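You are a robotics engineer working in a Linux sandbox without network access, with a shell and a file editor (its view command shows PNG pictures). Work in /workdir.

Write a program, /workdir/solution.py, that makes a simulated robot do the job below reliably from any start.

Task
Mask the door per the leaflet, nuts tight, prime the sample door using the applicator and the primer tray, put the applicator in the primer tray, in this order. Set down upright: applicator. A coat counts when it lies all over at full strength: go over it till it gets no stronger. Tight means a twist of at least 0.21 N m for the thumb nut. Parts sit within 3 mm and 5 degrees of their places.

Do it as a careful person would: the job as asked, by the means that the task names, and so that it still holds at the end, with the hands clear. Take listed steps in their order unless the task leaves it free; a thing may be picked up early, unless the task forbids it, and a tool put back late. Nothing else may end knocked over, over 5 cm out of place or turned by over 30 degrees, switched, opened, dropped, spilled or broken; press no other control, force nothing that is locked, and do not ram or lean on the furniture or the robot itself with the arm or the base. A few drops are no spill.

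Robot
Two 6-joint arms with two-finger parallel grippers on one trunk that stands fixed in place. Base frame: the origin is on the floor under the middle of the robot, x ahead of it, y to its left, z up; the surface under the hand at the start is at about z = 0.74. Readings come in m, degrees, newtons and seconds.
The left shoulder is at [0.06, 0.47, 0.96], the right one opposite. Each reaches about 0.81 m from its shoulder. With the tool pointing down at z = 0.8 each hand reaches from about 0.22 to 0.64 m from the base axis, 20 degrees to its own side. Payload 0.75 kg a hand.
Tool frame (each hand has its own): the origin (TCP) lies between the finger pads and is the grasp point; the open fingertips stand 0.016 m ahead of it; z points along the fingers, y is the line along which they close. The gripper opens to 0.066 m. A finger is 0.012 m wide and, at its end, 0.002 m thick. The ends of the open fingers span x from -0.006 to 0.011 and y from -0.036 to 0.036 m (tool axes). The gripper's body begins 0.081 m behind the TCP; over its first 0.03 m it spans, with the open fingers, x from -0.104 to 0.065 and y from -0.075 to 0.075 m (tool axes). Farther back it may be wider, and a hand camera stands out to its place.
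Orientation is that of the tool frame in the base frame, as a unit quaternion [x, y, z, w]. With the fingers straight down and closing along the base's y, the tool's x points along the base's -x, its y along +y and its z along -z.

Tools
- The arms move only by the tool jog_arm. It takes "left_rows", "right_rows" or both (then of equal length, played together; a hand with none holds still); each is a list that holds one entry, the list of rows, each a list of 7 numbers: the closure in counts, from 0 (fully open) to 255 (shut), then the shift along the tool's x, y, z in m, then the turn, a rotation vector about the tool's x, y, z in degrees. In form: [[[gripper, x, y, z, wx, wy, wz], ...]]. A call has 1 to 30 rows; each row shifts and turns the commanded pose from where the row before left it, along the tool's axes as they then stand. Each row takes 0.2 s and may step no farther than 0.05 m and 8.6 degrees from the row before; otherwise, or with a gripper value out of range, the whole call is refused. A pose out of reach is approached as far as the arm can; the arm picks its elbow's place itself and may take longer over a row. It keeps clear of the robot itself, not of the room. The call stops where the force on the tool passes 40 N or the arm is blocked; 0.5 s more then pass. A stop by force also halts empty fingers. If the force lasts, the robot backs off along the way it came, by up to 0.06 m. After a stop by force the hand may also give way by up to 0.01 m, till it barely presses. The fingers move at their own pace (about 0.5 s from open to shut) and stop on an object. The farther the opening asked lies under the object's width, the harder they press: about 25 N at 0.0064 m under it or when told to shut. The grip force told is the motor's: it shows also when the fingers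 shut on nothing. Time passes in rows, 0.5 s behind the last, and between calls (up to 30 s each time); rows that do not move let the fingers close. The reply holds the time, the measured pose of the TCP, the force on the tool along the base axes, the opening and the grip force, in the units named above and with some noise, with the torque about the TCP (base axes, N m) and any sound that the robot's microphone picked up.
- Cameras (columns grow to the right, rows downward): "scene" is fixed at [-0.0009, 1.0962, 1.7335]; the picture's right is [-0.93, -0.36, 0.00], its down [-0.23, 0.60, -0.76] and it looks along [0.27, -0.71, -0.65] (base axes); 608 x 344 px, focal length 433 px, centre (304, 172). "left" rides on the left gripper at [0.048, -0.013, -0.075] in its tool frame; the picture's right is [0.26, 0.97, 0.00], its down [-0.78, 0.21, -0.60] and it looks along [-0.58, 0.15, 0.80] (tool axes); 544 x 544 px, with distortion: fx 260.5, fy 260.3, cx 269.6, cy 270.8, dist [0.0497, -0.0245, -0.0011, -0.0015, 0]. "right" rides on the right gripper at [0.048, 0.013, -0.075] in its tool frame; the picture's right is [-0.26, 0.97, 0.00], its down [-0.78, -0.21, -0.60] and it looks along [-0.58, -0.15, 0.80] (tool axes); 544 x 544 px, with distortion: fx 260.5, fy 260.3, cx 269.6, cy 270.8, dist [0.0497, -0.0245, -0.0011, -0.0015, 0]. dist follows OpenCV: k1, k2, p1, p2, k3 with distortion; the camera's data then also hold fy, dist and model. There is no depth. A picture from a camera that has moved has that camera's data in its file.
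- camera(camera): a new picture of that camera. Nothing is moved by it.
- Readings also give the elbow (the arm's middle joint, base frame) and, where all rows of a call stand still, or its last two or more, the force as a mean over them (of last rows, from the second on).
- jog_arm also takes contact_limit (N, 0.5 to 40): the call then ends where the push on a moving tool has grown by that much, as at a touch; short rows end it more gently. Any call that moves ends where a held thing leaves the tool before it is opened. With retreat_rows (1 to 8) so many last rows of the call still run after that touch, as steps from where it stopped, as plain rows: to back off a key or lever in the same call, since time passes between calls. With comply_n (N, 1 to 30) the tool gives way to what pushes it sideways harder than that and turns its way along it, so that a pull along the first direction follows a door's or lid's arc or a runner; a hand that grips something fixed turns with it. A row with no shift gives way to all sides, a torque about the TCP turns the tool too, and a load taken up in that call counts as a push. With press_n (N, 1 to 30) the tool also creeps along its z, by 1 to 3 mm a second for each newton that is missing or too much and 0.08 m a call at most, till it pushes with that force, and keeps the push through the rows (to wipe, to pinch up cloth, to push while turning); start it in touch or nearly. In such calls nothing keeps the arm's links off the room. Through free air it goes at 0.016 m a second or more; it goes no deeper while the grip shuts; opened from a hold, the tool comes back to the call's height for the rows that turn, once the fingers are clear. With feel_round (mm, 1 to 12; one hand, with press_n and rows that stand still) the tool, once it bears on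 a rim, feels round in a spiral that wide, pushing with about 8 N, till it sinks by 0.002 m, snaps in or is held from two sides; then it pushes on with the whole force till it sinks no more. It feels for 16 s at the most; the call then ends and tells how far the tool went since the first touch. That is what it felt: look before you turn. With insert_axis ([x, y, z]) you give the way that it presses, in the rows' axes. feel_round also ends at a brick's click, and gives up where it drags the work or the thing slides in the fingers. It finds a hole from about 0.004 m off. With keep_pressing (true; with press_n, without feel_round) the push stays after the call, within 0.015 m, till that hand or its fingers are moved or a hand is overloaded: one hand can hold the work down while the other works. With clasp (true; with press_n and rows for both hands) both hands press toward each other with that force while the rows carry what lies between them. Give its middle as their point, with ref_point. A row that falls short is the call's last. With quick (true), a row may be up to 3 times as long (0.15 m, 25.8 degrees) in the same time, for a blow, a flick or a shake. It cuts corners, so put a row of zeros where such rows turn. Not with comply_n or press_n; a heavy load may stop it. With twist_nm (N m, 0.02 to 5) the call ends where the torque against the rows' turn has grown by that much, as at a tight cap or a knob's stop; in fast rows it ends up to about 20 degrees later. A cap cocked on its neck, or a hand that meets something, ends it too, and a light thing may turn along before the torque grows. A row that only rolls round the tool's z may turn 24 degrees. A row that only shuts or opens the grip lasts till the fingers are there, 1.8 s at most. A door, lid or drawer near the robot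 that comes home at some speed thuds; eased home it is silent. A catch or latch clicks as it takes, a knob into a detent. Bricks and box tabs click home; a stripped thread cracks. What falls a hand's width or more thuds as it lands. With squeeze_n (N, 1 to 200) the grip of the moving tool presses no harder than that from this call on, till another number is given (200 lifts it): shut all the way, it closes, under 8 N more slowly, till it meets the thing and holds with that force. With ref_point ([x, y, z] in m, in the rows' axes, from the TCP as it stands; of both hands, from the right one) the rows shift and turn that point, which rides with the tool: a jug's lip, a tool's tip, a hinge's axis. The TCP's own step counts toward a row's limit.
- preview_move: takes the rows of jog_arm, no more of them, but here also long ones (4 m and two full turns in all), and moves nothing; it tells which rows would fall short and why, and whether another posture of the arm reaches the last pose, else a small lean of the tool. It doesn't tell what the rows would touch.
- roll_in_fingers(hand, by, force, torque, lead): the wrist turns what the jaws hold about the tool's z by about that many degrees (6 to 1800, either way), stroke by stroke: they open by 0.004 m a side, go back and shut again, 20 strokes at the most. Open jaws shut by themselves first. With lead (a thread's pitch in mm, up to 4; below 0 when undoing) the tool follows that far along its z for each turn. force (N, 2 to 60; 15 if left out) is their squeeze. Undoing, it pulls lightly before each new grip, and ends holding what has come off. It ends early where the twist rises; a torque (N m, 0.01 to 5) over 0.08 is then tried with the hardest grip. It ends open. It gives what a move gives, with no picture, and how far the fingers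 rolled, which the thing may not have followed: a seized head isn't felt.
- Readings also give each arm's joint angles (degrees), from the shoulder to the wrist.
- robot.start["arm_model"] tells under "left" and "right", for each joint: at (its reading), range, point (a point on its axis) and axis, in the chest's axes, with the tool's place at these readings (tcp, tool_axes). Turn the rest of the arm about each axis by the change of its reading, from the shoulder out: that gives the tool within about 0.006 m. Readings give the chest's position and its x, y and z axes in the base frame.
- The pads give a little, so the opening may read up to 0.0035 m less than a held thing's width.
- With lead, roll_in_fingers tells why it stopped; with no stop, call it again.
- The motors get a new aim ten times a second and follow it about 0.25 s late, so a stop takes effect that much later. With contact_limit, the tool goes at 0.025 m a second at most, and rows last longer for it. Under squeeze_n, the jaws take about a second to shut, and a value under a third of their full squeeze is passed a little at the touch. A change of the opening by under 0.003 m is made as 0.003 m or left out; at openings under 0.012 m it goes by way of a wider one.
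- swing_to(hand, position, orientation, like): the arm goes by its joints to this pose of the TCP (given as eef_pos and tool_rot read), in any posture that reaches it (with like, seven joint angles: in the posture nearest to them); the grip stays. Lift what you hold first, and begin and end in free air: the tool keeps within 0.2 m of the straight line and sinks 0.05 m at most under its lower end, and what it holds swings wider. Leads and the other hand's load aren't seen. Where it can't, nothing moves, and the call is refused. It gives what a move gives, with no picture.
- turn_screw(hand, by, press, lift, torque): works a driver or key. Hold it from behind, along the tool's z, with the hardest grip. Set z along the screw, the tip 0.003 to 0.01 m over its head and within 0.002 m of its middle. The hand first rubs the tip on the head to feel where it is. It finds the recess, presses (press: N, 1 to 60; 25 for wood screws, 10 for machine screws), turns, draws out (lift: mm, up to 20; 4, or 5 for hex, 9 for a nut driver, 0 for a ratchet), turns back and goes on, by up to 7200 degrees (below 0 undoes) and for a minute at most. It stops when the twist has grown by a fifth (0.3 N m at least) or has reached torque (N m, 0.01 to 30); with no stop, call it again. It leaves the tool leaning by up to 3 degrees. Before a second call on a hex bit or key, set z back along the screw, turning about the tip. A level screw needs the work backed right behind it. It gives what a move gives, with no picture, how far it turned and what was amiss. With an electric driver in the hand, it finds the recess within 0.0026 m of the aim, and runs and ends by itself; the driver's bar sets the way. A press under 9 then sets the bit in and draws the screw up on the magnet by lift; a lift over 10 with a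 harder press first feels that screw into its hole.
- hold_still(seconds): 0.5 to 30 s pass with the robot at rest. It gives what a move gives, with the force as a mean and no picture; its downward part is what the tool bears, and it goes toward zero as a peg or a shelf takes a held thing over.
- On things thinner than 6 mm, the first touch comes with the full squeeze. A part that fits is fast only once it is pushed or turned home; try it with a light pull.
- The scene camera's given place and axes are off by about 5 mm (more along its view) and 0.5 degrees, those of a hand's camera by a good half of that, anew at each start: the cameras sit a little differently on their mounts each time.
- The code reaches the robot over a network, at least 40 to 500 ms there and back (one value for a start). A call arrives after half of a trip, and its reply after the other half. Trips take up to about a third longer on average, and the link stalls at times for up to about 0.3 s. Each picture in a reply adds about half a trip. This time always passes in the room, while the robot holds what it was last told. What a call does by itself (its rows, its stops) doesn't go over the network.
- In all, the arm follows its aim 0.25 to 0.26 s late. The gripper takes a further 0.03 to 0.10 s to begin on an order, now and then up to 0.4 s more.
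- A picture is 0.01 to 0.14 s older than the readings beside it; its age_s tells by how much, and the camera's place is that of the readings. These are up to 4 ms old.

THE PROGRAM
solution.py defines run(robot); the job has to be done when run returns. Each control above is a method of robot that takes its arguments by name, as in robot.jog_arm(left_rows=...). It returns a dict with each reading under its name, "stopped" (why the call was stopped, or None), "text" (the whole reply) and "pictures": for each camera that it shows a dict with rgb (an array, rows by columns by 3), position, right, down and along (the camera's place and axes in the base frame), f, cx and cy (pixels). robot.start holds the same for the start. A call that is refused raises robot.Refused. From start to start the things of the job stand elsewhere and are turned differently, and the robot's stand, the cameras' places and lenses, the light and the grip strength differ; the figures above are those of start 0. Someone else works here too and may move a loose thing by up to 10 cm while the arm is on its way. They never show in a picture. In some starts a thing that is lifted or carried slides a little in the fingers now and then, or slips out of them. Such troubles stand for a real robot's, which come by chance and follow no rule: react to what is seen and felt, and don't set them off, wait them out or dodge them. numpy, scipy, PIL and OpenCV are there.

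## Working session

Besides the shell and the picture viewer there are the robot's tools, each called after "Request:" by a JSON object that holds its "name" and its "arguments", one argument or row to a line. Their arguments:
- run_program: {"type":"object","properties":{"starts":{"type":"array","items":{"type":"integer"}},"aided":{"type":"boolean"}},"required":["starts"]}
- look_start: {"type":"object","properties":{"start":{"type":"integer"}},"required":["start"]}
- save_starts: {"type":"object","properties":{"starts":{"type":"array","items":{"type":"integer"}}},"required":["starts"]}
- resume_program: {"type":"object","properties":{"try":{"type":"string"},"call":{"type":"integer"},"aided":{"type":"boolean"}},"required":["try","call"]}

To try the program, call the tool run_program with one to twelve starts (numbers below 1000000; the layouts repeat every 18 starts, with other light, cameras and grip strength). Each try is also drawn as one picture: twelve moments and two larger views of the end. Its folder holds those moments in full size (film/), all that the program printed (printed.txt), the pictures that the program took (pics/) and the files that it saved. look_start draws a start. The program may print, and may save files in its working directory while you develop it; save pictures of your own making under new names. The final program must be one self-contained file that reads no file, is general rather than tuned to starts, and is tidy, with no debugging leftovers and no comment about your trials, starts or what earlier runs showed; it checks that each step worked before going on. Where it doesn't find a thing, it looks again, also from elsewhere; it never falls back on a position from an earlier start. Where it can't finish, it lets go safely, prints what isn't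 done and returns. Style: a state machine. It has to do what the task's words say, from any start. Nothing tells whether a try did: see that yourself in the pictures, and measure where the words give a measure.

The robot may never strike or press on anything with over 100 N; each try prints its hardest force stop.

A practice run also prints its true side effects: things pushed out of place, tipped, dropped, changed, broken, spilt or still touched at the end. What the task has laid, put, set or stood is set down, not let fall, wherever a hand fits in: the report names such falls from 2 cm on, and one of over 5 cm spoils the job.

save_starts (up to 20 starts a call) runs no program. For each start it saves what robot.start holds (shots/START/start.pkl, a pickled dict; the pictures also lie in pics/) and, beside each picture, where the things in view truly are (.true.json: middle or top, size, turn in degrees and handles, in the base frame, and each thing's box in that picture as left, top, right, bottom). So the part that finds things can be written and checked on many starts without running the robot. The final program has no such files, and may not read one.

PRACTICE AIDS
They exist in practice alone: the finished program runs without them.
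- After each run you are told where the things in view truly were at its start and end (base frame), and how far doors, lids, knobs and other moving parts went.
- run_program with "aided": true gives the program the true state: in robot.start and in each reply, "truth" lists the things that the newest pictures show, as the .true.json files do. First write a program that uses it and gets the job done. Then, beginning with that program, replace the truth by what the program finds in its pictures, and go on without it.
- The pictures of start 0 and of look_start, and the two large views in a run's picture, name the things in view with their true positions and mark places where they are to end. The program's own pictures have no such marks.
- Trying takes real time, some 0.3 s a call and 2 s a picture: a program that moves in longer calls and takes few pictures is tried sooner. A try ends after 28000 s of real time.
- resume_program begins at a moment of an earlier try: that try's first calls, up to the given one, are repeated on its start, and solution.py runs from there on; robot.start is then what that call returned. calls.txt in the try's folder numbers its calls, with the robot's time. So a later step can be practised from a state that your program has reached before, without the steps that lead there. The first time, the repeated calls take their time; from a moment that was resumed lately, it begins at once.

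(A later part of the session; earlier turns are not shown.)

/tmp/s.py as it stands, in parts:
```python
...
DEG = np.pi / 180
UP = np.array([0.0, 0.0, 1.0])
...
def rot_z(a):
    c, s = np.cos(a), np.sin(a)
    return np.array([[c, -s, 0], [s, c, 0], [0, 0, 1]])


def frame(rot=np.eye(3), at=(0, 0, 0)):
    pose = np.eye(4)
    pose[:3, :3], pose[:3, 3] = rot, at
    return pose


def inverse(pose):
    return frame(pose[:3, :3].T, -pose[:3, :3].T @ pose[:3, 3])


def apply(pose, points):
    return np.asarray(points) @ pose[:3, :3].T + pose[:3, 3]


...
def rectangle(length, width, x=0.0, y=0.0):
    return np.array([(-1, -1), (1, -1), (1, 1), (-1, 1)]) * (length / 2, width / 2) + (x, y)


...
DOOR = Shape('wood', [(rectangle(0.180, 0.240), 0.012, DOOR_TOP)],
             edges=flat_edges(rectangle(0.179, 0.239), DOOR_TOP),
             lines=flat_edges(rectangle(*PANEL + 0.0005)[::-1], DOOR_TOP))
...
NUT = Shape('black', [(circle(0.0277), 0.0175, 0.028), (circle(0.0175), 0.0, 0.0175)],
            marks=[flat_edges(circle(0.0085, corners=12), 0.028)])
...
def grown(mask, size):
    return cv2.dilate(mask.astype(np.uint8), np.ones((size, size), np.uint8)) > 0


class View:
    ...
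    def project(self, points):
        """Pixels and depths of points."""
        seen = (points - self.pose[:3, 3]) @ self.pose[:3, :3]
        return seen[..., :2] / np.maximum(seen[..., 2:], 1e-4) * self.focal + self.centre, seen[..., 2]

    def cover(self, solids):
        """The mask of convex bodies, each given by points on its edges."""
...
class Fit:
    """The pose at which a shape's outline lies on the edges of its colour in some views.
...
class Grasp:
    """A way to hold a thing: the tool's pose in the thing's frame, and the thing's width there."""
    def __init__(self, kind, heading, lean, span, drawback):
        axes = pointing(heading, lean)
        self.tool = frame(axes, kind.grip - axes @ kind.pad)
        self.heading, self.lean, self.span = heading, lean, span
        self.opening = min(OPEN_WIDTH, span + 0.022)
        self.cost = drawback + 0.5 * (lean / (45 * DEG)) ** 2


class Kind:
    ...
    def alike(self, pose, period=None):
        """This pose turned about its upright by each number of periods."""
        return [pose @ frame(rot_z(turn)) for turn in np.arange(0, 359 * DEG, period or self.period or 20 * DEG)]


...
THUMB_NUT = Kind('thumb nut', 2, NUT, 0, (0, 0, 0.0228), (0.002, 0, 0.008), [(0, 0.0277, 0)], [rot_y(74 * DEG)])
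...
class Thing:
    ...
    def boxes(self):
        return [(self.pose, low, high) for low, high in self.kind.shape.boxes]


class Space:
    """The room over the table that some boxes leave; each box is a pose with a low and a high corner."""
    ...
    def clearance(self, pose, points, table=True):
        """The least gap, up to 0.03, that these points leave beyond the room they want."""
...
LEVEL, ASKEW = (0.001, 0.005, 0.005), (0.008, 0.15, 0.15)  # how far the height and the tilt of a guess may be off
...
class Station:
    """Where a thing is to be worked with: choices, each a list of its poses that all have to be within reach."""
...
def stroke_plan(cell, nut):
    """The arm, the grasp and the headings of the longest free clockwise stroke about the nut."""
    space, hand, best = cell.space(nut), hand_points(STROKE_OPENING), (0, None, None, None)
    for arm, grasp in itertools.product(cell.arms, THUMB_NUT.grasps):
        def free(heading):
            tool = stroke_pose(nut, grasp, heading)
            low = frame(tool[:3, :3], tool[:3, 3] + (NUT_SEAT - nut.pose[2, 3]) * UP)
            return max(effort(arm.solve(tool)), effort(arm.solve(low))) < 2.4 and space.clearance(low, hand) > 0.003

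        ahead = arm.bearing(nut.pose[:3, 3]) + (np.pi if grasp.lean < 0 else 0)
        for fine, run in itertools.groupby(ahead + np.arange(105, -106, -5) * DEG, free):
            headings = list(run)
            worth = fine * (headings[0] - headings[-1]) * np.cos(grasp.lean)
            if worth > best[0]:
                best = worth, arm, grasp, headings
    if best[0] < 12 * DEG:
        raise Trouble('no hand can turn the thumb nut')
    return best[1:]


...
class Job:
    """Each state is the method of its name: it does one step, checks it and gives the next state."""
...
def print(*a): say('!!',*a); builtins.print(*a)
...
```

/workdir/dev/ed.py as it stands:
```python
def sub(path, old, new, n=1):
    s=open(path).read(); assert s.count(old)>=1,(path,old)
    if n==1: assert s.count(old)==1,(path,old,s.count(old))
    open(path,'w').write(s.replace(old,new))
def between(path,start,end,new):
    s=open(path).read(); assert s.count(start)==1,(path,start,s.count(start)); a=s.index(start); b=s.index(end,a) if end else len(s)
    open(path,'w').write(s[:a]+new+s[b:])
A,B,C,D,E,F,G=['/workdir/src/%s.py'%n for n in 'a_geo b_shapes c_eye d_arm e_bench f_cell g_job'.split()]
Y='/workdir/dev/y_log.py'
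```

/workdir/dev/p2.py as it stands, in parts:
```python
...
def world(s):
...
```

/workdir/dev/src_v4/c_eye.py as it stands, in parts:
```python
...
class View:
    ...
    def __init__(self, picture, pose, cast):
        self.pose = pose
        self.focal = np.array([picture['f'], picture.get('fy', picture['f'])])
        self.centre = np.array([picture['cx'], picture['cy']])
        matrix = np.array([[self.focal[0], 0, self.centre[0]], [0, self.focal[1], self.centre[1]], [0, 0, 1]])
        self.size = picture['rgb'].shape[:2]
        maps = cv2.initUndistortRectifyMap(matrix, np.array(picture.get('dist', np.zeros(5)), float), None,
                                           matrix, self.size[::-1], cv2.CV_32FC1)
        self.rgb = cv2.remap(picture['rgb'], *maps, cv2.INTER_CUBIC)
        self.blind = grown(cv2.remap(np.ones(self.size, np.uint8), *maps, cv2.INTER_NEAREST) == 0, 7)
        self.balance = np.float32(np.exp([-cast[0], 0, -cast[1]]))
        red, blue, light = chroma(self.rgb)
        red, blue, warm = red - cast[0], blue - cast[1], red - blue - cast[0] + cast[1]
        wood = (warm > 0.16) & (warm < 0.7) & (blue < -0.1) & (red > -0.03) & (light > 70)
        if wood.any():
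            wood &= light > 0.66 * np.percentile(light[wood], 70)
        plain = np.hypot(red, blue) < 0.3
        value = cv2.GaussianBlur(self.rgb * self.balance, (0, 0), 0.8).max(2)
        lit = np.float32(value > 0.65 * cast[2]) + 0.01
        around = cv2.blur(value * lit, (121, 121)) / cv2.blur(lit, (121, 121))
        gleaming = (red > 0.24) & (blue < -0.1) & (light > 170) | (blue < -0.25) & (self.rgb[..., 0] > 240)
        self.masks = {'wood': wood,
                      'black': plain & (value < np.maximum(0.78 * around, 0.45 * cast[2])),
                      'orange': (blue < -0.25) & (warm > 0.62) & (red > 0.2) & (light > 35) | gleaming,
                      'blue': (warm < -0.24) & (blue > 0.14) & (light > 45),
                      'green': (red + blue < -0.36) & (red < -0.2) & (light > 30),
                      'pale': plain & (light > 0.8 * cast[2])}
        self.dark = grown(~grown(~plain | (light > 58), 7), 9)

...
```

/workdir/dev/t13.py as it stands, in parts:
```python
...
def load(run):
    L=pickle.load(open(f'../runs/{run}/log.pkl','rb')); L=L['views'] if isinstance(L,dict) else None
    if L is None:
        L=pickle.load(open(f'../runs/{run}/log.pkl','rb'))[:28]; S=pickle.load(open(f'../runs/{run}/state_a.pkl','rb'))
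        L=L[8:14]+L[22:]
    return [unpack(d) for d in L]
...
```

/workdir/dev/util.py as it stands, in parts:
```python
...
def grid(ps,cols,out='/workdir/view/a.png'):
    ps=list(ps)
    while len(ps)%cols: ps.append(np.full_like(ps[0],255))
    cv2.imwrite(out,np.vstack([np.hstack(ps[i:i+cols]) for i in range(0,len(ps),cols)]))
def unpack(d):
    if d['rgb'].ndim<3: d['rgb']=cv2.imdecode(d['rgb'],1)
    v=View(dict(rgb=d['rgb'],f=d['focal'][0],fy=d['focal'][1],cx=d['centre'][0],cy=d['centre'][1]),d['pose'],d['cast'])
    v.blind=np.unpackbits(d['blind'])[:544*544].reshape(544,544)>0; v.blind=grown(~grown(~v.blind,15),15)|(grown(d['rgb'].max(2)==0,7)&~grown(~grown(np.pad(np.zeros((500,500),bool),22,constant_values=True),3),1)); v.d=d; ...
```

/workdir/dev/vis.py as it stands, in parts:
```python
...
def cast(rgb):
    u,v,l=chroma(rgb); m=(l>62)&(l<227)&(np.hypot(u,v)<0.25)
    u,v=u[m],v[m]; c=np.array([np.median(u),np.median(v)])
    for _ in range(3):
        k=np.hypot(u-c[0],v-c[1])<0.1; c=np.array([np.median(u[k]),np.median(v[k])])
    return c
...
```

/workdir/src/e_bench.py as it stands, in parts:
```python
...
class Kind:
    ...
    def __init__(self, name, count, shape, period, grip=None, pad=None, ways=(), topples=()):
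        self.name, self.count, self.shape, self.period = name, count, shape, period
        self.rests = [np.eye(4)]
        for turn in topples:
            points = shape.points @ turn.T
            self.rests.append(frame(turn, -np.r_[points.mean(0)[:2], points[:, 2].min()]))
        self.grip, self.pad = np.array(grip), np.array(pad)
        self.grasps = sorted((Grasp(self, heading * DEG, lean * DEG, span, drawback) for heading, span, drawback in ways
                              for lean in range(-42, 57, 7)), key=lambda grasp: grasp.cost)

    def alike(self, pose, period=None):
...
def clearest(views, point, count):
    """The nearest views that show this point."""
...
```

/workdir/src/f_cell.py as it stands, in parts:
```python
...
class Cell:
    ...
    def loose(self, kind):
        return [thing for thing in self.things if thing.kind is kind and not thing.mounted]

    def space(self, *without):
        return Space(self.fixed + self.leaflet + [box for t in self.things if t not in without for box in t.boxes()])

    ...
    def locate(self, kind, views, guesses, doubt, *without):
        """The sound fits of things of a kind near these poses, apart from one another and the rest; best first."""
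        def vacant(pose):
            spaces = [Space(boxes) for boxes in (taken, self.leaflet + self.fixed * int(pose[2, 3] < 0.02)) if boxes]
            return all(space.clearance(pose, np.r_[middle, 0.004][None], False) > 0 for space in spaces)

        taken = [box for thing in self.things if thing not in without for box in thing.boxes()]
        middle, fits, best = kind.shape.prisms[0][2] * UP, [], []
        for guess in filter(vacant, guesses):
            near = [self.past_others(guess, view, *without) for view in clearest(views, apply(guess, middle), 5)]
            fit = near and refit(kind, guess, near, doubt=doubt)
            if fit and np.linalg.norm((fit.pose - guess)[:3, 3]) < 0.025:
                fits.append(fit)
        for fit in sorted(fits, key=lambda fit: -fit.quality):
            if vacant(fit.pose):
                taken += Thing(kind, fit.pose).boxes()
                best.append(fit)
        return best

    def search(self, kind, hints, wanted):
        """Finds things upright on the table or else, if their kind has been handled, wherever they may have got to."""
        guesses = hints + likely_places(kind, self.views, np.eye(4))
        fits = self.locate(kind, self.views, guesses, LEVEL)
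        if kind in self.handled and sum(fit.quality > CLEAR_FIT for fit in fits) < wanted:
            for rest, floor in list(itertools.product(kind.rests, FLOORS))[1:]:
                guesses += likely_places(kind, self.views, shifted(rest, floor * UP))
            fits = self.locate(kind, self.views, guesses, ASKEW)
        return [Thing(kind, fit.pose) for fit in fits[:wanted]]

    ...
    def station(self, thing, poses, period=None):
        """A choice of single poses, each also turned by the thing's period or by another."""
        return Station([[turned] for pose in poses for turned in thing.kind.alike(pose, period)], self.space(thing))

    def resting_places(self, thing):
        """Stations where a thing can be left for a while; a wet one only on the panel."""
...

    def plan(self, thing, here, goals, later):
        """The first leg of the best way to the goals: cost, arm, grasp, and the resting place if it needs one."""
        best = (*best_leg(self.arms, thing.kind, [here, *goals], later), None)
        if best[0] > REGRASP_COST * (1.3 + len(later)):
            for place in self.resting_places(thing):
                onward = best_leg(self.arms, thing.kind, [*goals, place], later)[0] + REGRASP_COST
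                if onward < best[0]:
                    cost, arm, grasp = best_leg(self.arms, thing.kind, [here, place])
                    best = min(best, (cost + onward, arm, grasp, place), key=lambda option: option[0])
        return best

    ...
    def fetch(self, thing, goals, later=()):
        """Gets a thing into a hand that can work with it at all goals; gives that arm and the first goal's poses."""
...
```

```bash
cd /workdir && for s in 78 82 83 84 88 89; do echo "### $s"; awk '/DROP/{buf=""} {buf=buf"\n"$0} END{print buf}' runs/030_start$s/out.txt | grep -v "== \|  hold\|stock\|locate primer\|not done" | awk '!/locate/ || /askew/' | head -9 | cut -c1-230; done
```

```text
### 78

  77 DROP end shield 0.67 at [  0.3  135.63  65.27]
  79 !! mount: injected drop
 106 take end shield left lean 7 head 0 at [  4.41 196.2   17.57] 0
 109   check end shield [ 0.16  0.83  0.42  0.01  0.13 -0.03] 146 0.98 0.98
 111   check end shield GONE 0 0.00 0.00
 111 !! mount: the end shield is not where it was
 138 take end shield left lean 7 head 0 at [-40.66 226.69  17.39] 0
 141   check end shield [-0.22  0.69  0.74 -0.04  0.07 -0.15] 150 0.99 0.99
### 82

 249 DROP thumb nut 0.74 at [ 48.56 -43.88  73.45]
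 251 !! mount: injected drop
 278   locate thumb nut askew 282 cpu 15 157 -307 0 t0 n182 q0.89 | 104 -565 27 t19 n26 q0.49 | -225 -391 28 t91 n24 q0.46 | -223 -324 62 t93 n21 q0.39 | -202 -377 47 t70 n20 q0.38
 278 take thumb nut right lean 7 head 0 at [ 104.44 -565.25   27.84] -38
 280   check thumb nut GONE 0 0.00 0.00
 280 !! mount: the thumb nut is not where it was
 305   locate thumb nut askew 282 cpu 13 156 -307 0 t0 n230 q0.91 | 97 -568 27 t20 n26 q0.49 | 128 -570 26 t18 n26 q0.49 | -226 -388 15 t92 n22 q0.42 | -224 -365 38 t93 n22 q0.42
 305 take thumb nut right lean 7 head 0 at [  97.   -568.27   27.12] -38
### 83

 378 DROP applicator 0.41 at [  18.63 -215.23   77.27]
 380 !! wipe: injected drop
 407   locate applicator askew 44 cpu 8 68 -273 24 t101 n203 q0.38
 407 !! wipe: the applicator cannot be brought to its place
 432   locate applicator askew 52 cpu 10 68 -272 24 t101 n205 q0.40
 432 !! wipe: the applicator cannot be brought to its place
 457   locate applicator askew 52 cpu 8 68 -273 24 t102 n211 q0.41
 457 !! wipe: the applicator cannot be brought to its place
### 84

 248 DROP thumb nut 0.34 at [-73.15 -79.68  76.85]
 250 !! mount: injected drop
 277   locate thumb nut askew 282 cpu 15 -118 -152 0 t0 n114 q0.93 | 179 -562 29 t18 n26 q0.50 | 179 -581 22 t16 n26 q0.49 | 157 -568 26 t18 n26 q0.49 | 130 -559 30 t18 n25 q0.47
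 277 take thumb nut left lean 21 head 0 at [-118.04 -152.01    0.25] -100
 280   check thumb nut [-0.24 -1.05  0.07  0.15 -0.06  0.  ] 39 1.00 0.95
 282   check thumb nut [ 0.19  0.64  0.58  0.27 -0.03 -0.  ] 34 1.00 0.84
 285   miss [-1.72 -0.29  4.01 -0.1  -0.72 -0.13] grip 26.0
 293   unsettled [ 0.16 -1.37  0.01 -0.11 -0.11  0.01]
### 88

 279 DROP thumb nut 1.0 at [-110.19    1.18   53.6 ]
 281 !! mount: injected drop
 308   locate thumb nut askew 281 cpu 10 351 59 52 t90 n38 q0.75 | -225 312 34 t92 n26 q0.48 | 200 -15 -5 t69 n26 q0.47 | -200 626 21 t82 n21 q0.40 | -225 353 31 t90 n20 q0.38
 308 !! mount: the thumb nut cannot be brought to its place
 333   locate thumb nut askew 281 cpu 15 -116 65 -1 t11 n24 q0.89 | 135 -42 15 t30 n30 q0.51 | -231 73 39 t83 n37 q0.43 | -196 -435 48 t81 n23 q0.43 | -231 203 65 t84 n34 q0.42
 333 !! mount: the thumb nut cannot be brought to its place
 358 !! mount: the thumb nut cannot be brought to its place
 383   locate thumb nut askew 281 cpu 15 -120 58 13 t69 n21 q0.66 | 137 -37 13 t32 n25 q0.46 | -121 83 15 t3 n17 q0.46 | -231 60 38 t84 n41 q0.44 | -208 175 24 t84 n33 q0.39
### 89

 277 DROP thumb nut 0.85 at [-49.06 -74.84  72.16]
 279 !! mount: injected drop
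 306   locate thumb nut askew 281 cpu 12 -50 -78 36 t4 n49 q1.02 | 279 -547 34 t18 n27 q0.51 | 290 -562 49 t20 n27 q0.51 | -222 469 21 t69 n26 q0.50 | 101 -516 46 t17 n25 q0.47
 306 take thumb nut left lean 21 head 0 at [-50.95 -78.84  36.16] -40
 308   check thumb nut GONE 30 0.64 0.09
 308 !! mount: the thumb nut is not where it was
 333   locate thumb nut askew 281 cpu 15 -51 -78 36 t5 n48 q1.02 | -221 468 23 t70 n27 q0.50 | 162 -579 21 t16 n26 q0.49 | 181 -578 22 t15 n26 q0.49 | 134 -564 27 t17 n26 q0.49
 333 take thumb nut left lean 21 head 0 at [-51.08 -79.    36.13] -40
```

```bash
cd /workdir && for s in 79 80 81 85 86 87; do echo "### $s"; grep "DROP\|askew\|!! [a-z]*: the" runs/030_start$s/out.txt | cut -c1-200; done
```

```text
### 79
  81 DROP end shield 1.0 at [  0.04 100.81  49.81]
 188 DROP side shield 1.0 at [-85.01   0.39  52.3 ]
 251 DROP thumb nut 1.0 at [-119.53 -171.44   13.11]
 350 DROP applicator 0.49 at [  82.97 -220.44   66.7 ]
### 80
  78 DROP end shield 0.45 at [ 48.87 151.82  72.6 ]
 110 !! mount: the end shield is not where it was
 224 DROP side shield 1.0 at [-81.7   -1.96  55.62]
 253   locate side shield askew 51 cpu 6 -83 1 42 t15 n632 q0.76
 318 DROP thumb nut 1.0 at [-109.3     0.68   54.78]
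 401 DROP applicator 1.0 at [-20.62 -37.16  36.72]
### 81
  96 !! mount: the end shield is not where it was
 136 DROP end shield 1.0 at [  -0.91 -100.34   48.83]
 224 DROP side shield 1.0 at [-83.93   2.29  51.29]
 305 DROP thumb nut 1.0 at [108.61   1.19  55.01]
 426 DROP applicator 0.4 at [ -2.17 -10.91  51.17]
### 85
 107 DROP end shield 1.0 at [ -2.61 -99.98  49.23]
 171 DROP side shield 0.71 at [115.93 171.14 133.64]
 198   locate side shield askew 52 cpu 10 -30 300 0 t0 n744 q0.82 | 115 176 25 t17 n420 q0.64
 255 DROP thumb nut 1.0 at [106.84  -1.13  51.93]
 258 !! recover: the right arm was stopped: stopped in row 4 (right hand): the force on the tool passed its limit at 40 N (the readings are from after the stop); the commanded pose is now the measured
 368 DROP applicator 1.0 at [-18.54 -39.58  34.88]
### 86
  77 !! mount: the left arm was stopped: stopped in row 6 (left hand): the held thing left the tool; the commanded pose is now the measured one
 116 DROP end shield 1.0 at [ -1.42 100.09  48.84]
 205 DROP side shield 0.66 at [122.39 174.78  62.75]
 234   locate side shield askew 38 cpu 8 146 179 -1 t2 n542 q0.68 | -22 279 -2 t1 n580 q0.65
 291 DROP thumb nut 1.0 at [-119.7  -169.3    10.41]
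 320   locate thumb nut askew 282 cpu 12 24 -490 0 t4 n94 q0.96 | -121 -174 9 t76 n154 q0.72 | 302 -566 29 t14 n43 q0.47 | 160 -567 28 t13 n25 q0.46 | -222 557 52 t54 n23 q0.43
 320 !! mount: the thumb nut cannot be brought to its place
 345 !! mount: the thumb nut cannot be brought to its place
 370 !! mount: the thumb nut cannot be brought to its place
 489 DROP applicator 1.0 at [-18.97 -37.45  38.18]
### 87
  79 DROP end shield 0.36 at [  6.45 164.19  66.3 ]
 167 DROP side shield 0.96 at [90.05 21.07 74.04]
 196   locate side shield askew 48 cpu 7 -27 284 -1 t2 n705 q0.88 | 82 22 41 t18 n359 q0.86
 256 DROP thumb nut 1.0 at [109.93  -1.28  55.51]
 351 DROP applicator 1.0 at [ 157.52 -306.75   36.2 ]
```

```bash
cd /workdir/dev && cat util.py | sed -n 4,40p; python - <<'E'
from util import *
ims=[]
for run,ns in (('030_start83',None),('030_start84',None),('030_start88',None),('030_start89',(308,))):
    L=pickle.load(open(f'../runs/{run}/log.pkl','rb'))
    last=max(d.get('stock',0) for d in L)
    V=[d for d in L if (d.get('stock')==last if ns is None else d['n'] in ns)]
    P={'030_start83':(.068,-.273,.02),'030_start84':(-.072,-.076,.05),'030_start88':(-.112,-.003,.058),'030_start89':(-.05,-.078,.05)}[run]
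    out=[]
    for d in V:
        v=unpack(d); px,dep=v.project(np.array(P))
        if dep>0 and (px>30).all() and (px<514).all() and not v.blind[int(px[1]),int(px[0])]:
            r=int(260*0.06/dep); im=cv2.getRectSubPix(v.rgb,(2*r,2*r),tuple(map(float,px)))[::-1,::-1,::-1]
            out.append((dep,cv2.resize(im,(300,300),interpolation=cv2.INTER_CUBIC)))
    out=[o[1] for o in sorted(out,key=lambda o:o[0])[:4]]
    ims+=out+[np.zeros((300,300,3),np.uint8)]*(4-len(out))
grid(ims,4)
E
```

```text
def mkview(rgb,pose,cast,tool=None,width=.066,name='left'):
    v=View(dict(rgb=rgb,f=260.5,fy=260.3,cx=269.6,cy=270.8),pose,cast)
    if tool is not None: v.blind|=grown(v.cover([apply(tool,s) for s in finger_solids(width)]),9)
    return v
def crop(v,centre,half,size=400,items=(),gamma=.7,label=''):
    c,d=v.project(np.array(centre)); h=half/d*v.focal[0]; k=size/(2*h)
    A=np.array([[-k,0,size/2+k*c[0]],[0,-k,size/2+k*c[1]]])
    im=cv2.warpAffine(v.rgb,A,(size,size),flags=cv2.INTER_CUBIC); im=(255*(im/255.)**gamma).astype(np.uint8)[:,:,::-1].copy()
    for P,col in items:
        px=v.project(P)[0] if P.shape[1]==3 else P
        for p in px@A[:,:2].T+A[:,2]:
            if np.abs(p).max()<5000: cv2.circle(im,(int(p[0]*4),int(p[1]*4)),4,col,-1,cv2.LINE_AA,2)
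    cv2.putText(im,label,(3,14),0,.45,(0,0,255)); return im
def grid(ps,cols,out='/workdir/view/a.png'):
    ps=list(ps)
    while len(ps)%cols: ps.append(np.full_like(ps[0],255))
    cv2.imwrite(out,np.vstack([np.hstack(ps[i:i+cols]) for i in range(0,len(ps),cols)]))
def unpack(d):
    if d['rgb'].ndim<3: d['rgb']=cv2.imdecode(d['rgb'],1)
    v=View(dict(rgb=d['rgb'],f=d['focal'][0],fy=d['focal'][1],cx=d['centre'][0],cy=d['centre'][1]),d['pose'],d['cast'])
    v.blind=np.unpackbits(d['blind'])[:544*544].reshape(544,544)>0; v.blind=grown(~grown(~v.blind,15),15)|(grown(d['rgb'].max(2)==0,7)&~grown(~grown(np.pad(np.zeros((500,500),bool),22,constant_values=True),3),1)); v.d=d; return v
```

View /workdir/view/a.png

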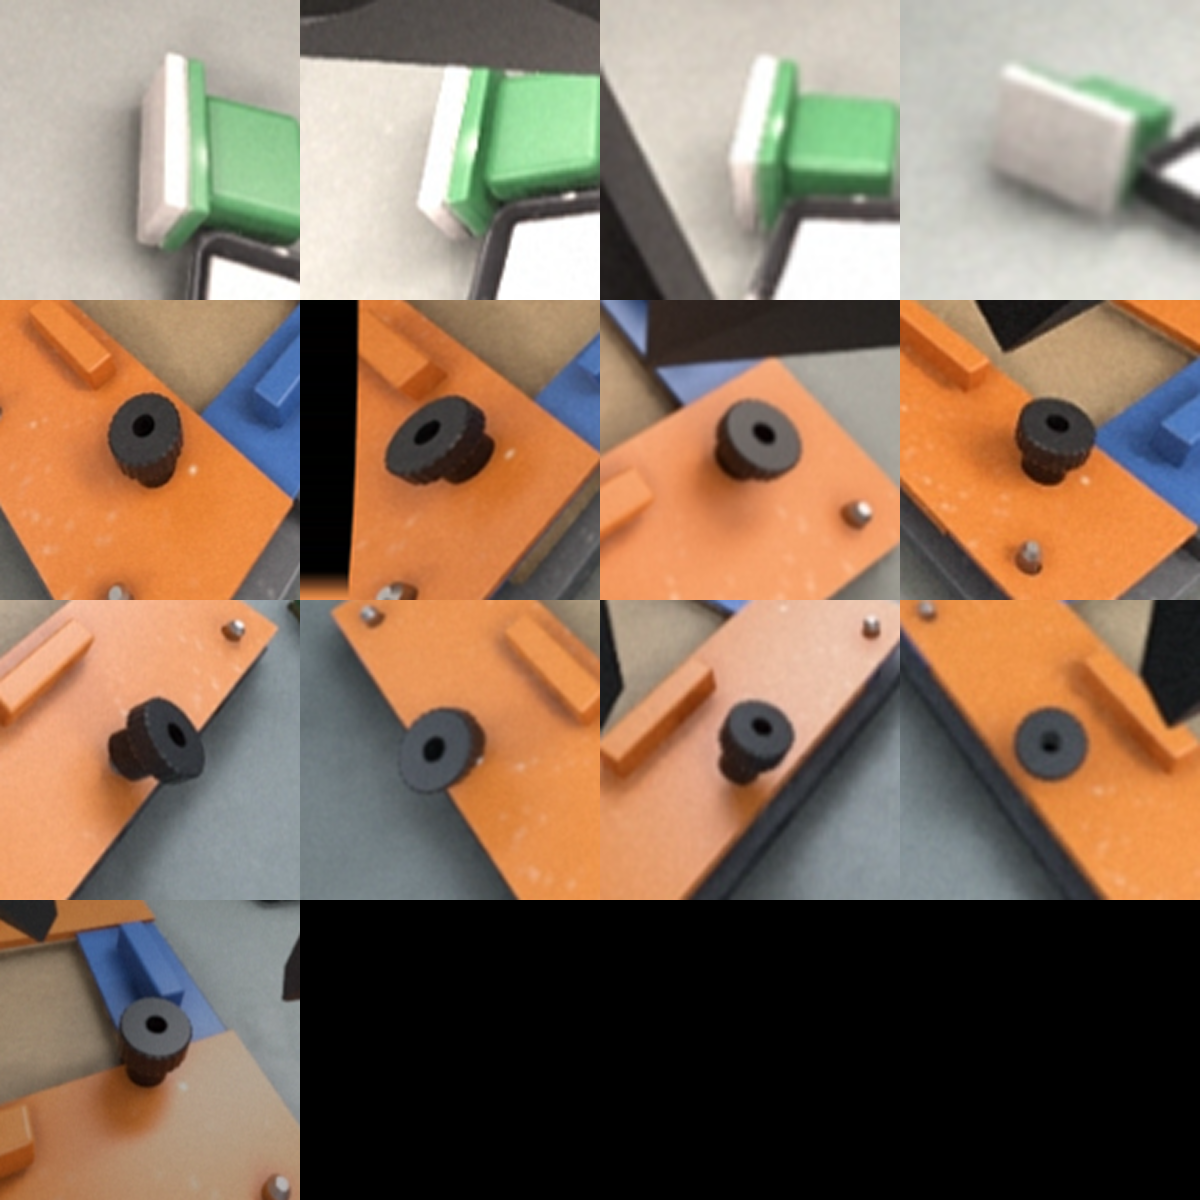

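```bash
cd /workdir/dev && cat p2.py | head -40; python - <<'E'
from util import *
from e_bench import *
for run,P in (('030_start84',(-.072,-.076,.036)),('030_start89',(-.05,-.078,.036)),('030_start88',(.108,0,.044))):
    L=pickle.load(open(f'../runs/{run}/log.pkl','rb'))
    last=max(d.get('stock',0) for d in L)
    V=clearest([unpack(d) for d in L if d.get('stock')==last],np.array(P),4)
    for v in V:
        pose=frame(at=P); area=~grown(~v.cover([apply(pose,s) for s in NUT.solids]),3)&~v.cover([apply(pose,NUT.face)])&~v.blind
        value=cv2.GaussianBlur(v.rgb*v.balance,(0,0),.8).max(2)
        o={k:np.percentile(value[v.masks[k]&~grown(~v.masks[k],3)],[1,10]).round() for k in('blue','green','orange') if (v.masks[k]&~grown(~v.masks[k],3)).sum()>30}
        if area.sum(): print(run,area.sum(),v.masks['black'][area].mean().round(2),np.percentile(value[area],[20,50,80,90]).round(),v.d['cast'][2].round(),o)
E
```

```text
from util import *
from g_job import *
from lay import layout
KN={k.name:k for k in KINDS}
class Rb: pass
def world(s):
    L=layout(s); d=[t for t in L if t['name']=='sample door'][0]; c=Cell.__new__(Cell); c.base=inverse(frame(at=(*d['centre'][:2],.74)))
    r=Rb(); r.start=pickle.load(open(f'../shots/{s}/start.pkl','rb')); c.arms=[Arm(r,h,c.base) for h in('left','right')]
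    c.things=[Thing(KN[t['name']],frame(rot_z((t['yaw']+(90 if t['name']=='end shield' else 0))*DEG),(*apply(c.base,t['centre'])[:2],0))) for t in L if t['name'] in KN]
    c.fixed=fixed_boxes(c.base); lf=[t for t in L if t['name']=='leaflet']
    x,y,yaw=(*apply(c.base,lf[0]['centre'])[:2],lf[0]['yaw']+90) if lf else (.32,-.03,0)
    c.leaflet=[(frame(rot_z(yaw*DEG),(x,y,0))@frame(rot_y(27*DEG),(-.09,0,0)),(-0.012, -0.23, 0), (0.1, 0.23, 0.31))]
    def take(arm,thing,grasp): arm.load,arm.grasp,arm.hold=thing,grasp,grasp.tool; out.append('%s%d/%d'%(arm.name[0].upper(),round(grasp.lean/DEG),round(grasp.heading/DEG)))
    def put(arm,st):
        cost,(p,*_)=st.best(arm,arm.grasp); arm.load.pose=p; arm.load=None; out.append('>(%.2f %.2f %.3f %d; %.1f)'%(*p[:3,3],yaw_of(p)/DEG,cost))
    c.take,c.put=take,put
    return c
if __name__=='__main__':
  for s in map(int,sys.argv[1:]) if sys.argv[1:] else range(18):
    out=[]; c=world(s); t0=time.time(); j=Job(None); j.cell=c
    try:
      for seat in j.seats:
        if not c.loose(seat.kind): continue
        plans={p:(best_leg(c.arms,seat.kind,[c.station(p,[q]) for q in (p.pose,seat.pose)])[0],np.linalg.norm((p.pose-seat.pose)[:3,3])) for p in c.loose(seat.kind)}; part=min(plans,key=plans.get); out.append('| %s %.1f'%(seat.name[0]+seat.kind.name[0],plans[part][0]))
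        arm,(goal,)=c.fetch(part,[c.station(part,[seat.pose])]); arm.load=None; seat.part,part.pose,part.mounted=part,goal.copy(),True
      out.append('\n    ')
      for seat in j.seats[4:]:
        if seat.part: a,g,h=stroke_plan(c,seat.part); out.append('| turn %s%d %d'%(a.name[0],round(g.lean/DEG),round((h[0]-h[-1])/DEG)))
      ap=j.the(PAD_TOOL); panel=c.station(ap,[pose for turn in np.arange(6) * 30 * DEG for pose in panel_poses(turn, 0.007)])
      out.append('| dip'); st=j.tray_station(); a,_=c.fetch(ap,[st,panel],[wipe_station(c,ap)]); ap.wet=True; out.append('%.1f'%st.best(a,a.grasp)[0])
      out.append('| wipe'); st=wipe_station(c,ap); a,_=c.fetch(ap,[st],[j.tray_station()]); out.append('%.1f'%st.best(a,a.grasp)[0])
      out.append('| stow'); st=j.tray_station(); a,_=c.fetch(ap,[st]); out.append('%.1f'%st.best(a,a.grasp)[0])
    except Trouble as e: out.append('!!! %s'%e)
    print(s,*out,'%.0fs'%(time.time()-t0),flush=True)
030_start84 365 0.0 [ 63.  70.  95. 116.] 144.0 {'blue': array([ 92., 106.]), 'orange': array([134., 171.])}
030_start84 213 0.02 [ 50.  56.  79. 104.] 154.0 {'blue': array([ 86., 102.]), 'orange': array([138., 173.])}
030_start84 251 0.0 [51. 58. 79. 99.] 144.0 {'blue': array([ 74., 122.]), 'orange': array([141., 189.])}
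030_start84 613 0.1 [40. 45. 56. 83.] 144.0 {'blue': array([ 89., 100.]), 'orange': array([110., 140.])}
030_start89 312 0.09 [ 74.  81.  99. 118.] 155.0 {'blue': array([ 92., 125.]), 'orange': array([147., 203.])}
030_start89 477 0.33 [51. 59. 71. 90.] 155.0 {'blue': array([115., 144.]), 'orange': array([141., 174.])}
030_start89 251 0.1 [36. 43. 56. 73.] 115.0 {'blue': array([83., 98.]), 'orange': array([119., 146.])}
030_start89 231 0.1 [64. 68. 77. 89.] 155.0 {'blue': array([ 86., 130.]), 'orange': array([160., 223.])}
030_start88 179 0.19 [43. 47. 58. 67.] 133.0 {'blue': array([ 89., 109.]), 'green': array([50., 58.]), 'orange': array([148., 176.])}
030_start88 172 0.27 [49. 54. 66. 79.] 164.0 {'blue': array([ 98., 133.]), 'orange': array([141., 171.])}
030_start88 121 0.33 [41. 47. 61. 71.] 133.0 {'blue': array([ 91., 104.]), 'orange': array([142., 160.])}
030_start88 110 0.46 [47. 53. 63. 68.] 164.0 {'blue': array([ 77., 106.]), 'green': array([ 76., 107.]), 'orange': array([144., 173.])}
```

```bash
cd /workdir && cat > dev/e45.py <<'E'
import sys; sys.path.insert(0,'/workdir/dev')
from ed import *
sub(C,'''        self.masks = {'wood': wood,
                      'black': plain & (value < np.maximum(0.78 * around, 0.45 * cast[2])),
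''','''        mirroring = (red > 0.1) & (value < 0.6 * cast[2])  # black next to a side shield
        self.masks = {'wood': wood,
                      'black': plain & (value < np.maximum(0.78 * around, 0.45 * cast[2])) | mirroring,
''')
sub(F,'''            fits = self.locate(kind, self.views, guesses, ASKEW)
''','''            fits = [fit for fit in self.locate(kind, self.views, guesses, ASKEW) if fit.quality > 0.55 or fit.count > 100]
''')
sub(F,'''            spaces = [Space(boxes) for boxes in (taken, self.leaflet + self.fixed * int(pose[2, 3] < 0.02)) if boxes]
            return all(space.clearance(pose, np.r_[middle, 0.004][None], False) > 0 for space in spaces)

        taken = [box for thing in self.things if thing not in without for box in thing.boxes()]
''','''            clear = Space(taken).clearance(pose, np.r_[middle, 0.004][None], False) > 0
            return clear and (pose[2, 3] > 0.02 or Space(self.fixed).clearance(pose, np.zeros((1, 4)), False) > 0)

        taken = self.leaflet + [box for thing in self.things if thing not in without for box in thing.boxes()]
''')
sub(E,'''        self.grasps = sorted((Grasp(self, heading * DEG, lean * DEG, span, drawback) for heading, span, drawback in ways
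                              for lean in range(-42, 57, 7)), key=lambda grasp: grasp.cost)
''','''        leans = range(-77, 78, 7) if topples else range(-42, 57, 7)
        self.grasps = sorted((Grasp(self, heading * DEG, lean * DEG, span, drawback) for heading, span, drawback in ways
                              for lean in leans), key=lambda grasp: grasp.cost)
''')
E
cp -r src dev/src_v5; python dev/e45.py; cat > dev/p3.py <<'E'
import p2
from p2 import *
def yaw_of(p): return np.arctan2(p[1,0],p[0,0])
p2.yaw_of=yaw_of
rng=np.random.default_rng(0)
for s in range(0,18,int(sys.argv[1])):
  for rep in range(2):
    p2.out=out=[]; c=world(s); j=Job(None); j.cell=c; t0=time.time()
    for seat in j.seats[:4]:
        if not c.loose(seat.kind): c.things.append(Thing(seat.kind,np.eye(4)))
        p=c.loose(seat.kind)[0]; p.pose=seat.pose; p.mounted=True
    if not c.loose(THUMB_NUT): continue
    nut=c.loose(THUMB_NUT)[rep%len(c.loose(THUMB_NUT))]; yaw=rng.uniform(0,6.28)
    nut.pose=frame(rot_z(yaw),nut.pose[:3,3])@THUMB_NUT.rests[1]@frame(rot_z(rng.uniform(0,6.28)))
    try: c.fetch(nut,[c.station(nut,[j.seats[4+rep].pose])])
    except Trouble as e: out.append('!!! %s'%e)
    print(s,'yaw %d'%(yaw/DEG),*out,'%.0fs'%(time.time()-t0),flush=True)
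E
cd dev; timeout 550 python p3.py 2
```

```text
0 yaw 229 R42/0 0s
0 yaw 14 R70/0 5s
2 yaw 292 !!! the thumb nut cannot be brought to its place 5s
2 yaw 218 !!! the thumb nut cannot be brought to its place 5s
4 yaw 195 !!! the thumb nut cannot be brought to its place 5s
4 yaw 293 R42/0 0s
6 yaw 308 !!! the thumb nut cannot be brought to its place 4s
6 yaw 262 R35/0 0s
8 yaw 310 R49/0 2s
8 yaw 107 R35/0 0s
10 yaw 10 !!! the thumb nut cannot be brought to its place 3s
10 yaw 241 R35/0 0s
12 yaw 221 !!! the thumb nut cannot be brought to its place 5s
12 yaw 358 !!! the thumb nut cannot be brought to its place 5s
14 yaw 246 R35/0 >(-0.12 -0.17 0.000 119; 0.2) L21/0 5s
14 yaw 247 R35/0 0s
16 yaw 48 R42/0 0s
16 yaw 189 !!! the thumb nut cannot be brought to its place 5s
```

```bash
cd /workdir && cat > dev/e46.py <<'E'
import sys; sys.path.insert(0,'/workdir/dev')
from ed import *
sub(E,'''        self.cost = drawback + 0.5 * (lean / (45 * DEG)) ** 2
''','''        self.usual = -45 * DEG < lean < 60 * DEG  # the others are for a thing that has toppled
        self.cost = drawback + 0.5 * (lean / (45 * DEG)) ** 2 + 8 * (not self.usual)
''')
sub(G,'''            worth = fine * (headings[0] - headings[-1]) * np.cos(grasp.lean)
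''','''            worth = fine * grasp.usual * (headings[0] - headings[-1]) * np.cos(grasp.lean)
''')
sub(F,'''    def plan(self, thing, here, goals, later):
''','''    def turning_places(self, thing):
        """Stations where a thing that has toppled can be laid down turned, for a grip from another side."""
        if thing.pose[2, 2] > 0.9:
            return []
        space, pivot = self.space(thing), frame(at=apply(thing.pose, thing.kind.grip))
        poses = [pivot @ frame(rot_z(turn)) @ inverse(pivot) @ thing.pose for turn in np.arange(1, 12) * 30 * DEG]
        body = np.c_[thing.kind.shape.points, np.zeros(len(thing.kind.shape.points))]
        least = min(0.003, space.clearance(thing.pose, body, False) - 0.001)
        return [Station([[turned] for turned in thing.kind.alike(pose)], space) for pose in poses
                if space.clearance(pose, body, False) > least]

    def plan(self, thing, here, goals, later):
''')
sub(F,'''            for place in self.resting_places(thing):
                onward''','''            for place in self.resting_places(thing) + self.turning_places(thing):
                onward''')
sub(F,'''            fits = [fit for fit in self.locate(kind, self.views, guesses, ASKEW) if fit.quality > 0.55 or fit.count > 100]
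''','''            fits = self.locate(kind, self.views, guesses, ASKEW)
            fits = [fit for fit in fits if fit.quality > 0.55 or fit.count > 100]
''')
E
python dev/e46.py; cd dev; timeout 550 python p3.py 2
```

```text
0 yaw 229 R42/0 0s
0 yaw 14 R70/0 6s
2 yaw 292 !!! the thumb nut cannot be brought to its place 5s
2 yaw 218 R-70/0 >(-0.01 -0.46 0.008 -72; 0.4) R35/0 6s
4 yaw 195 L70/0 >(-0.19 -0.03 0.008 -27; 0.4) L49/0 7s
4 yaw 293 R42/0 0s
6 yaw 308 !!! the thumb nut cannot be brought to its place 5s
6 yaw 262 R35/0 0s
8 yaw 310 R49/0 2s
8 yaw 107 R35/0 0s
10 yaw 10 R77/0 >(-0.14 -0.15 0.008 56; 0.5) L49/0 8s
10 yaw 241 R35/0 0s
12 yaw 221 L70/0 >(-0.20 -0.10 0.008 4; 0.4) L49/0 7s
12 yaw 358 !!! the thumb nut cannot be brought to its place 7s
14 yaw 246 R35/0 >(-0.12 -0.17 0.000 119; 0.2) L21/0 5s
14 yaw 247 R35/0 0s
16 yaw 48 R42/0 0s
16 yaw 189 R-77/0 >(-0.06 -0.41 0.008 70; 0.7) R35/0 7s
```

```bash
cd /workdir && python - <<'E'
import sys; sys.path.insert(0,'dev')
from ed import *
sub(F,'''            return clear and (pose[2, 3] > 0.02 or Space(self.fixed).clearance(pose, np.zeros((1, 4)), False) > 0)
''','''            return clear and (pose[2, 3] > 0.02 or jig.clearance(pose, np.array([[0, 0, 0.005, 0]]), False) > 0)
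''')
sub(F,'''        middle, fits, best = kind.shape.prisms[0][2] * UP, [], []
''','''        jig, middle, fits, best = Space(self.fixed), kind.shape.prisms[0][2] * UP, [], []
''')
E
cd dev; python - <<'E'
from util import *
from e_bench import *
L=pickle.load(open('../runs/030_start83/log.pkl','rb'))
V=[d for d in L if d['arm']=='right'][:20]
ims=[]
for d in V:
    v=unpack(d); fit=Fit(DOOR,np.eye(4),[v],[0.03]*3+[0.08]*3,(30,16,8,4,3)); print(d['n'],fit.count,round(fit.share,2),d['cast'])
    im=v.rgb[:,:,::-1].copy(); im[v.masks['wood']]=im[v.masks['wood']]*(1,.5,1); ims.append(cv2.resize(im[::-1,::-1],(300,300),interpolation=cv2.INTER_AREA))
grid(ims[:10],5)
E
```

```text
37 280 0.78 [  0.051  -0.052 186.827]
39 238 0.74 [  0.051  -0.052 186.827]
41 243 0.67 [  0.051  -0.052 186.827]
43 178 0.48 [  0.051  -0.052 186.827]
45 183 0.43 [  0.051  -0.052 186.827]
47 139 0.33 [  0.051  -0.052 186.827]
49 357 0.95 [  0.051  -0.052 186.827]
51 147 0.36 [  0.051  -0.052 186.827]
53 303 0.76 [  0.051  -0.052 186.827]
55 160 0.4 [  0.051  -0.052 186.827]
58 257 0.65 [  0.051  -0.052 186.827]
60 188 0.5 [  0.051  -0.052 186.827]
62 296 0.91 [  0.051  -0.052 186.827]
64 303 0.73 [  0.051  -0.052 186.827]
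66 249 0.63 [  0.051  -0.052 186.827]
68 219 0.61 [  0.051  -0.052 186.827]
71 260 0.66 [  0.051  -0.052 186.827]
73 334 0.86 [  0.051  -0.052 186.827]
75 332 0.9 [  0.051  -0.052 186.827]
77 373 0.88 [  0.051  -0.052 186.827]
```

View /workdir/view/a.png

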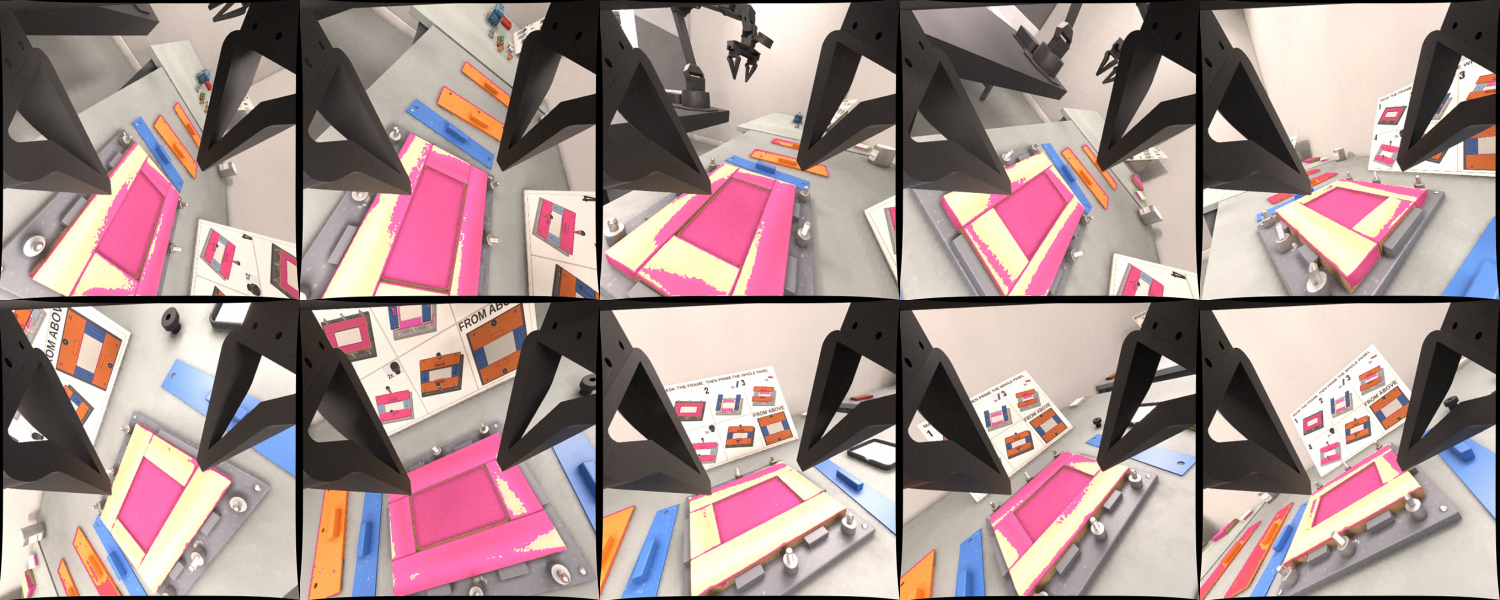

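```bash
cd /workdir/dev; cat > t40.py <<'E'
from util import *
from e_bench import *
# colours of door frame pixels missed by the mask, and of the surroundings, over many runs
for f in sorted(glob.glob('../runs/030*/log.pkl')+glob.glob('../runs/028*/log.pkl')):
    L=pickle.load(open(f,'rb'))
    for arm in('left','right'):
        V=[d for d in L if d['arm']==arm][:10]; sh=[]; miss=[]; 
        for d in V:
            v=unpack(d); fit=Fit(DOOR,np.eye(4),[v],[0.03]*3+[0.08]*3,(30,16,8,4,3)); sh.append(fit.share)
            top=~grown(~v.cover([np.c_[rectangle(.18,.24),[.03]*4]]),7)&~grown(v.cover([np.c_[rectangle(.09,.15),[.03]*4]]),7)&~v.blind&~v.dark
            miss.append(v.rgb[top&~v.masks['wood']&(v.rgb[...,0]>200)]); n=top.sum()
        m=np.concatenate(miss); print(f[8:19],arm,d['cast'].round(2),'shares',np.sort(sh)[[0,3,-1]].round(2),'missed',len(m)//10,np.median(m,0) if len(m) else '',np.percentile(m,90,axis=0) if len(m) else '')
E
python t40.py 2>&1 | awk '{print}' | cut -c1-150
```

```text
028_start53 left [ -0.02  -0.03 151.26] shares [0.96 0.99 1.01] missed 135 [211. 206. 181.] [228. 222. 196.]
028_start53 right [  0.    -0.05 158.11] shares [0.94 0.97 1.  ] missed 2476 [254. 255. 213.] [255. 255. 223.]
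028_start55 left [  0.01  -0.05 153.89] shares [0.98 0.99 1.  ] missed 0 [238.5 216.5 188.5] [241.3 221.9 201.9]
028_start55 right [ -0.01  -0.05 161.53] shares [0.97 0.99 1.  ] missed 0  
028_start57 left [ -0.05  -0.   127.93] shares [0.97 0.99 1.  ] missed 3 [208. 207. 205.] [216.  214.2 216.2]
028_start57 right [ -0.04   0.01 150.53] shares [0.97 0.99 1.  ] missed 2 [255.  254.  228.5] [255. 255. 255.]
028_start58 left [ -0.01  -0.04 154.32] shares [0.95 0.99 1.  ] missed 16 [255. 246. 212.] [255.  252.1 214. ]
028_start58 right [ -0.01  -0.04 168.25] shares [0.96 0.98 1.  ] missed 86 [254. 255. 211.] [255. 255. 217.]
028_start61 left [ -0.03   0.   160.55] shares [0.97 0.99 1.  ] missed 72 [255. 255. 229.] [255. 255. 234.]
028_start61 right [ -0.05   0.   168.25] shares [0.96 0.98 1.  ] missed 49 [255. 255. 230.] [255. 255. 233.]
028_start63 left [  0.05  -0.11 165.67] shares [0.39 0.97 0.99] missed 3088 [254. 246. 189.] [255. 254. 204.]
028_start63 right [ -0.    -0.1  186.35] shares [0.95 0.98 1.  ] missed 1566 [254. 255. 202.] [255. 255. 214.]
028_start64 left [ -0.08   0.   168.77] shares [0.99 1.   1.  ] missed 143 [255. 254. 232.] [255. 255. 237.]
028_start64 right [ -0.04  -0.04 133.16] shares [0.95 0.99 1.01] missed 0  
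028_start68 left [ -0.    -0.07 142.82] shares [0.98 0.99 1.  ] missed 0  
028_start68 right [ -0.03  -0.04 174.13] shares [0.96 0.97 1.  ] missed 0  
028_start69 left [ -0.03  -0.04 178.57] shares [0.43 0.8  1.  ] missed 5983 [255. 255. 224.] [255. 255. 240.]
028_start69 right [  0.    -0.06 167.72] shares [0.94 0.97 1.  ] missed 412 [243. 232. 199.] [251. 240. 204.]
028_start72 left [ -0.04   0.02 165.54] shares [0.94 0.99 1.  ] missed 199 [249. 244. 224.] [252. 247. 230.]
028_start72 right [ -0.08   0.03 168.11] shares [0.96 0.98 1.  ] missed 403 [255. 255. 240.] [255. 255. 246.]
028_start74 left [ -0.03  -0.   140.46] shares [0.95 0.99 1.  ] missed 252 [203. 200. 181.] [214. 211. 190.]
028_start74 right [ -0.04  -0.02 185.3 ] shares [0.94 0.96 0.99] missed 2317 [254. 254. 229.] [255. 255. 243.]
028_start77 left [ -0.04  -0.04 148.92] shares [0.91 0.99 1.  ] missed 77 [247. 243. 212.] [255. 255. 221.]
028_start77 right [ -0.04  -0.04 170.84] shares [0.97 0.98 1.  ] missed 4 [254. 251. 215.] [255. 254. 219.]
030_start78 left [ -0.04  -0.01 153.43] shares [0.93 0.99 1.01] missed 0  
030_start78 right [ -0.07  -0.   164.72] shares [0.91 1.   1.  ] missed 0  
030_start79 left [ -0.04  -0.01 146.01] shares [0.97 0.99 1.  ] missed 0  
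030_start79 right [ -0.02  -0.02 160.22] shares [0.96 0.97 1.  ] missed 0  
030_start80 left [ -0.02  -0.04 151.01] shares [0.97 0.98 1.  ] missed 3 [227.  221.  209.5] [231. 225. 224.]
030_start80 right [ -0.02  -0.05 181.72] shares [0.96 0.98 1.  ] missed 86 [254. 255. 212.] [255. 255. 216.]
030_start81 left [ -0.03  -0.02 158.44] shares [0.98 0.99 1.  ] missed 227 [233. 232. 204.] [236. 238. 212.]
030_start81 right [  0.01  -0.04 156.26] shares [0.97 0.97 1.  ] missed 13 [233. 220. 191.] [236. 222. 193.]
030_start82 left [  0.    -0.04 160.4 ] shares [0.98 0.99 1.  ] missed 88 [255. 249. 210.] [255. 253. 214.]
030_start82 right [ -0.05  -0.01 155.88] shares [0.89 0.99 1.  ] missed 0  
030_start83 left [  0.01  -0.04 176.72] shares [0.79 0.87 1.  ] missed 5737 [254. 253. 214.] [255. 255. 230.]
030_start83 right [  0.05  -0.05 186.83] shares [0.33 0.43 0.95] missed 14380 [254. 254. 209.] [255. 255. 234.]
030_start84 left [  0.02  -0.06 153.77] shares [0.98 0.99 1.  ] missed 0  
030_start84 right [  0.    -0.05 143.92] shares [0.95 0.99 1.  ] missed 0  
030_start85 left [ -0.04  -0.01 141.57] shares [0.99 0.99 1.  ] missed 0  
030_start85 right [ -0.06   0.   140.95] shares [0.94 0.96 1.  ] missed 0  
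030_start86 left [ -0.04   0.   162.52] shares [0.98 0.99 1.01] missed 111 [255. 255. 229.] [255. 255. 233.]
030_start86 right [ -0.05   0.01 179.16] shares [0.95 0.97 1.  ] missed 263 [254. 254. 234.] [255. 255. 241.]
030_start87 left [ -0.04  -0.02 146.49] shares [0.98 0.99 1.  ] missed 0  
030_start87 right [ -0.04  -0.03 171.33] shares [0.93 0.98 1.  ] missed 68 [255. 255. 220.] [255. 255. 223.]
030_start88 left [ -0.06   0.02 132.6 ] shares [0.95 0.98 1.  ] missed 0  
030_start88 right [ -0.08   0.03 164.49] shares [0.96 0.99 1.  ] missed 0  
030_start89 left [ -0.05   0.   114.5 ] shares [0.95 0.98 1.  ] missed 0  
030_start89 right [ -0.06   0.04 154.91] shares [0.94 0.97 1.  ] missed 23 [239. 235. 222.] [249. 245. 231.]
```

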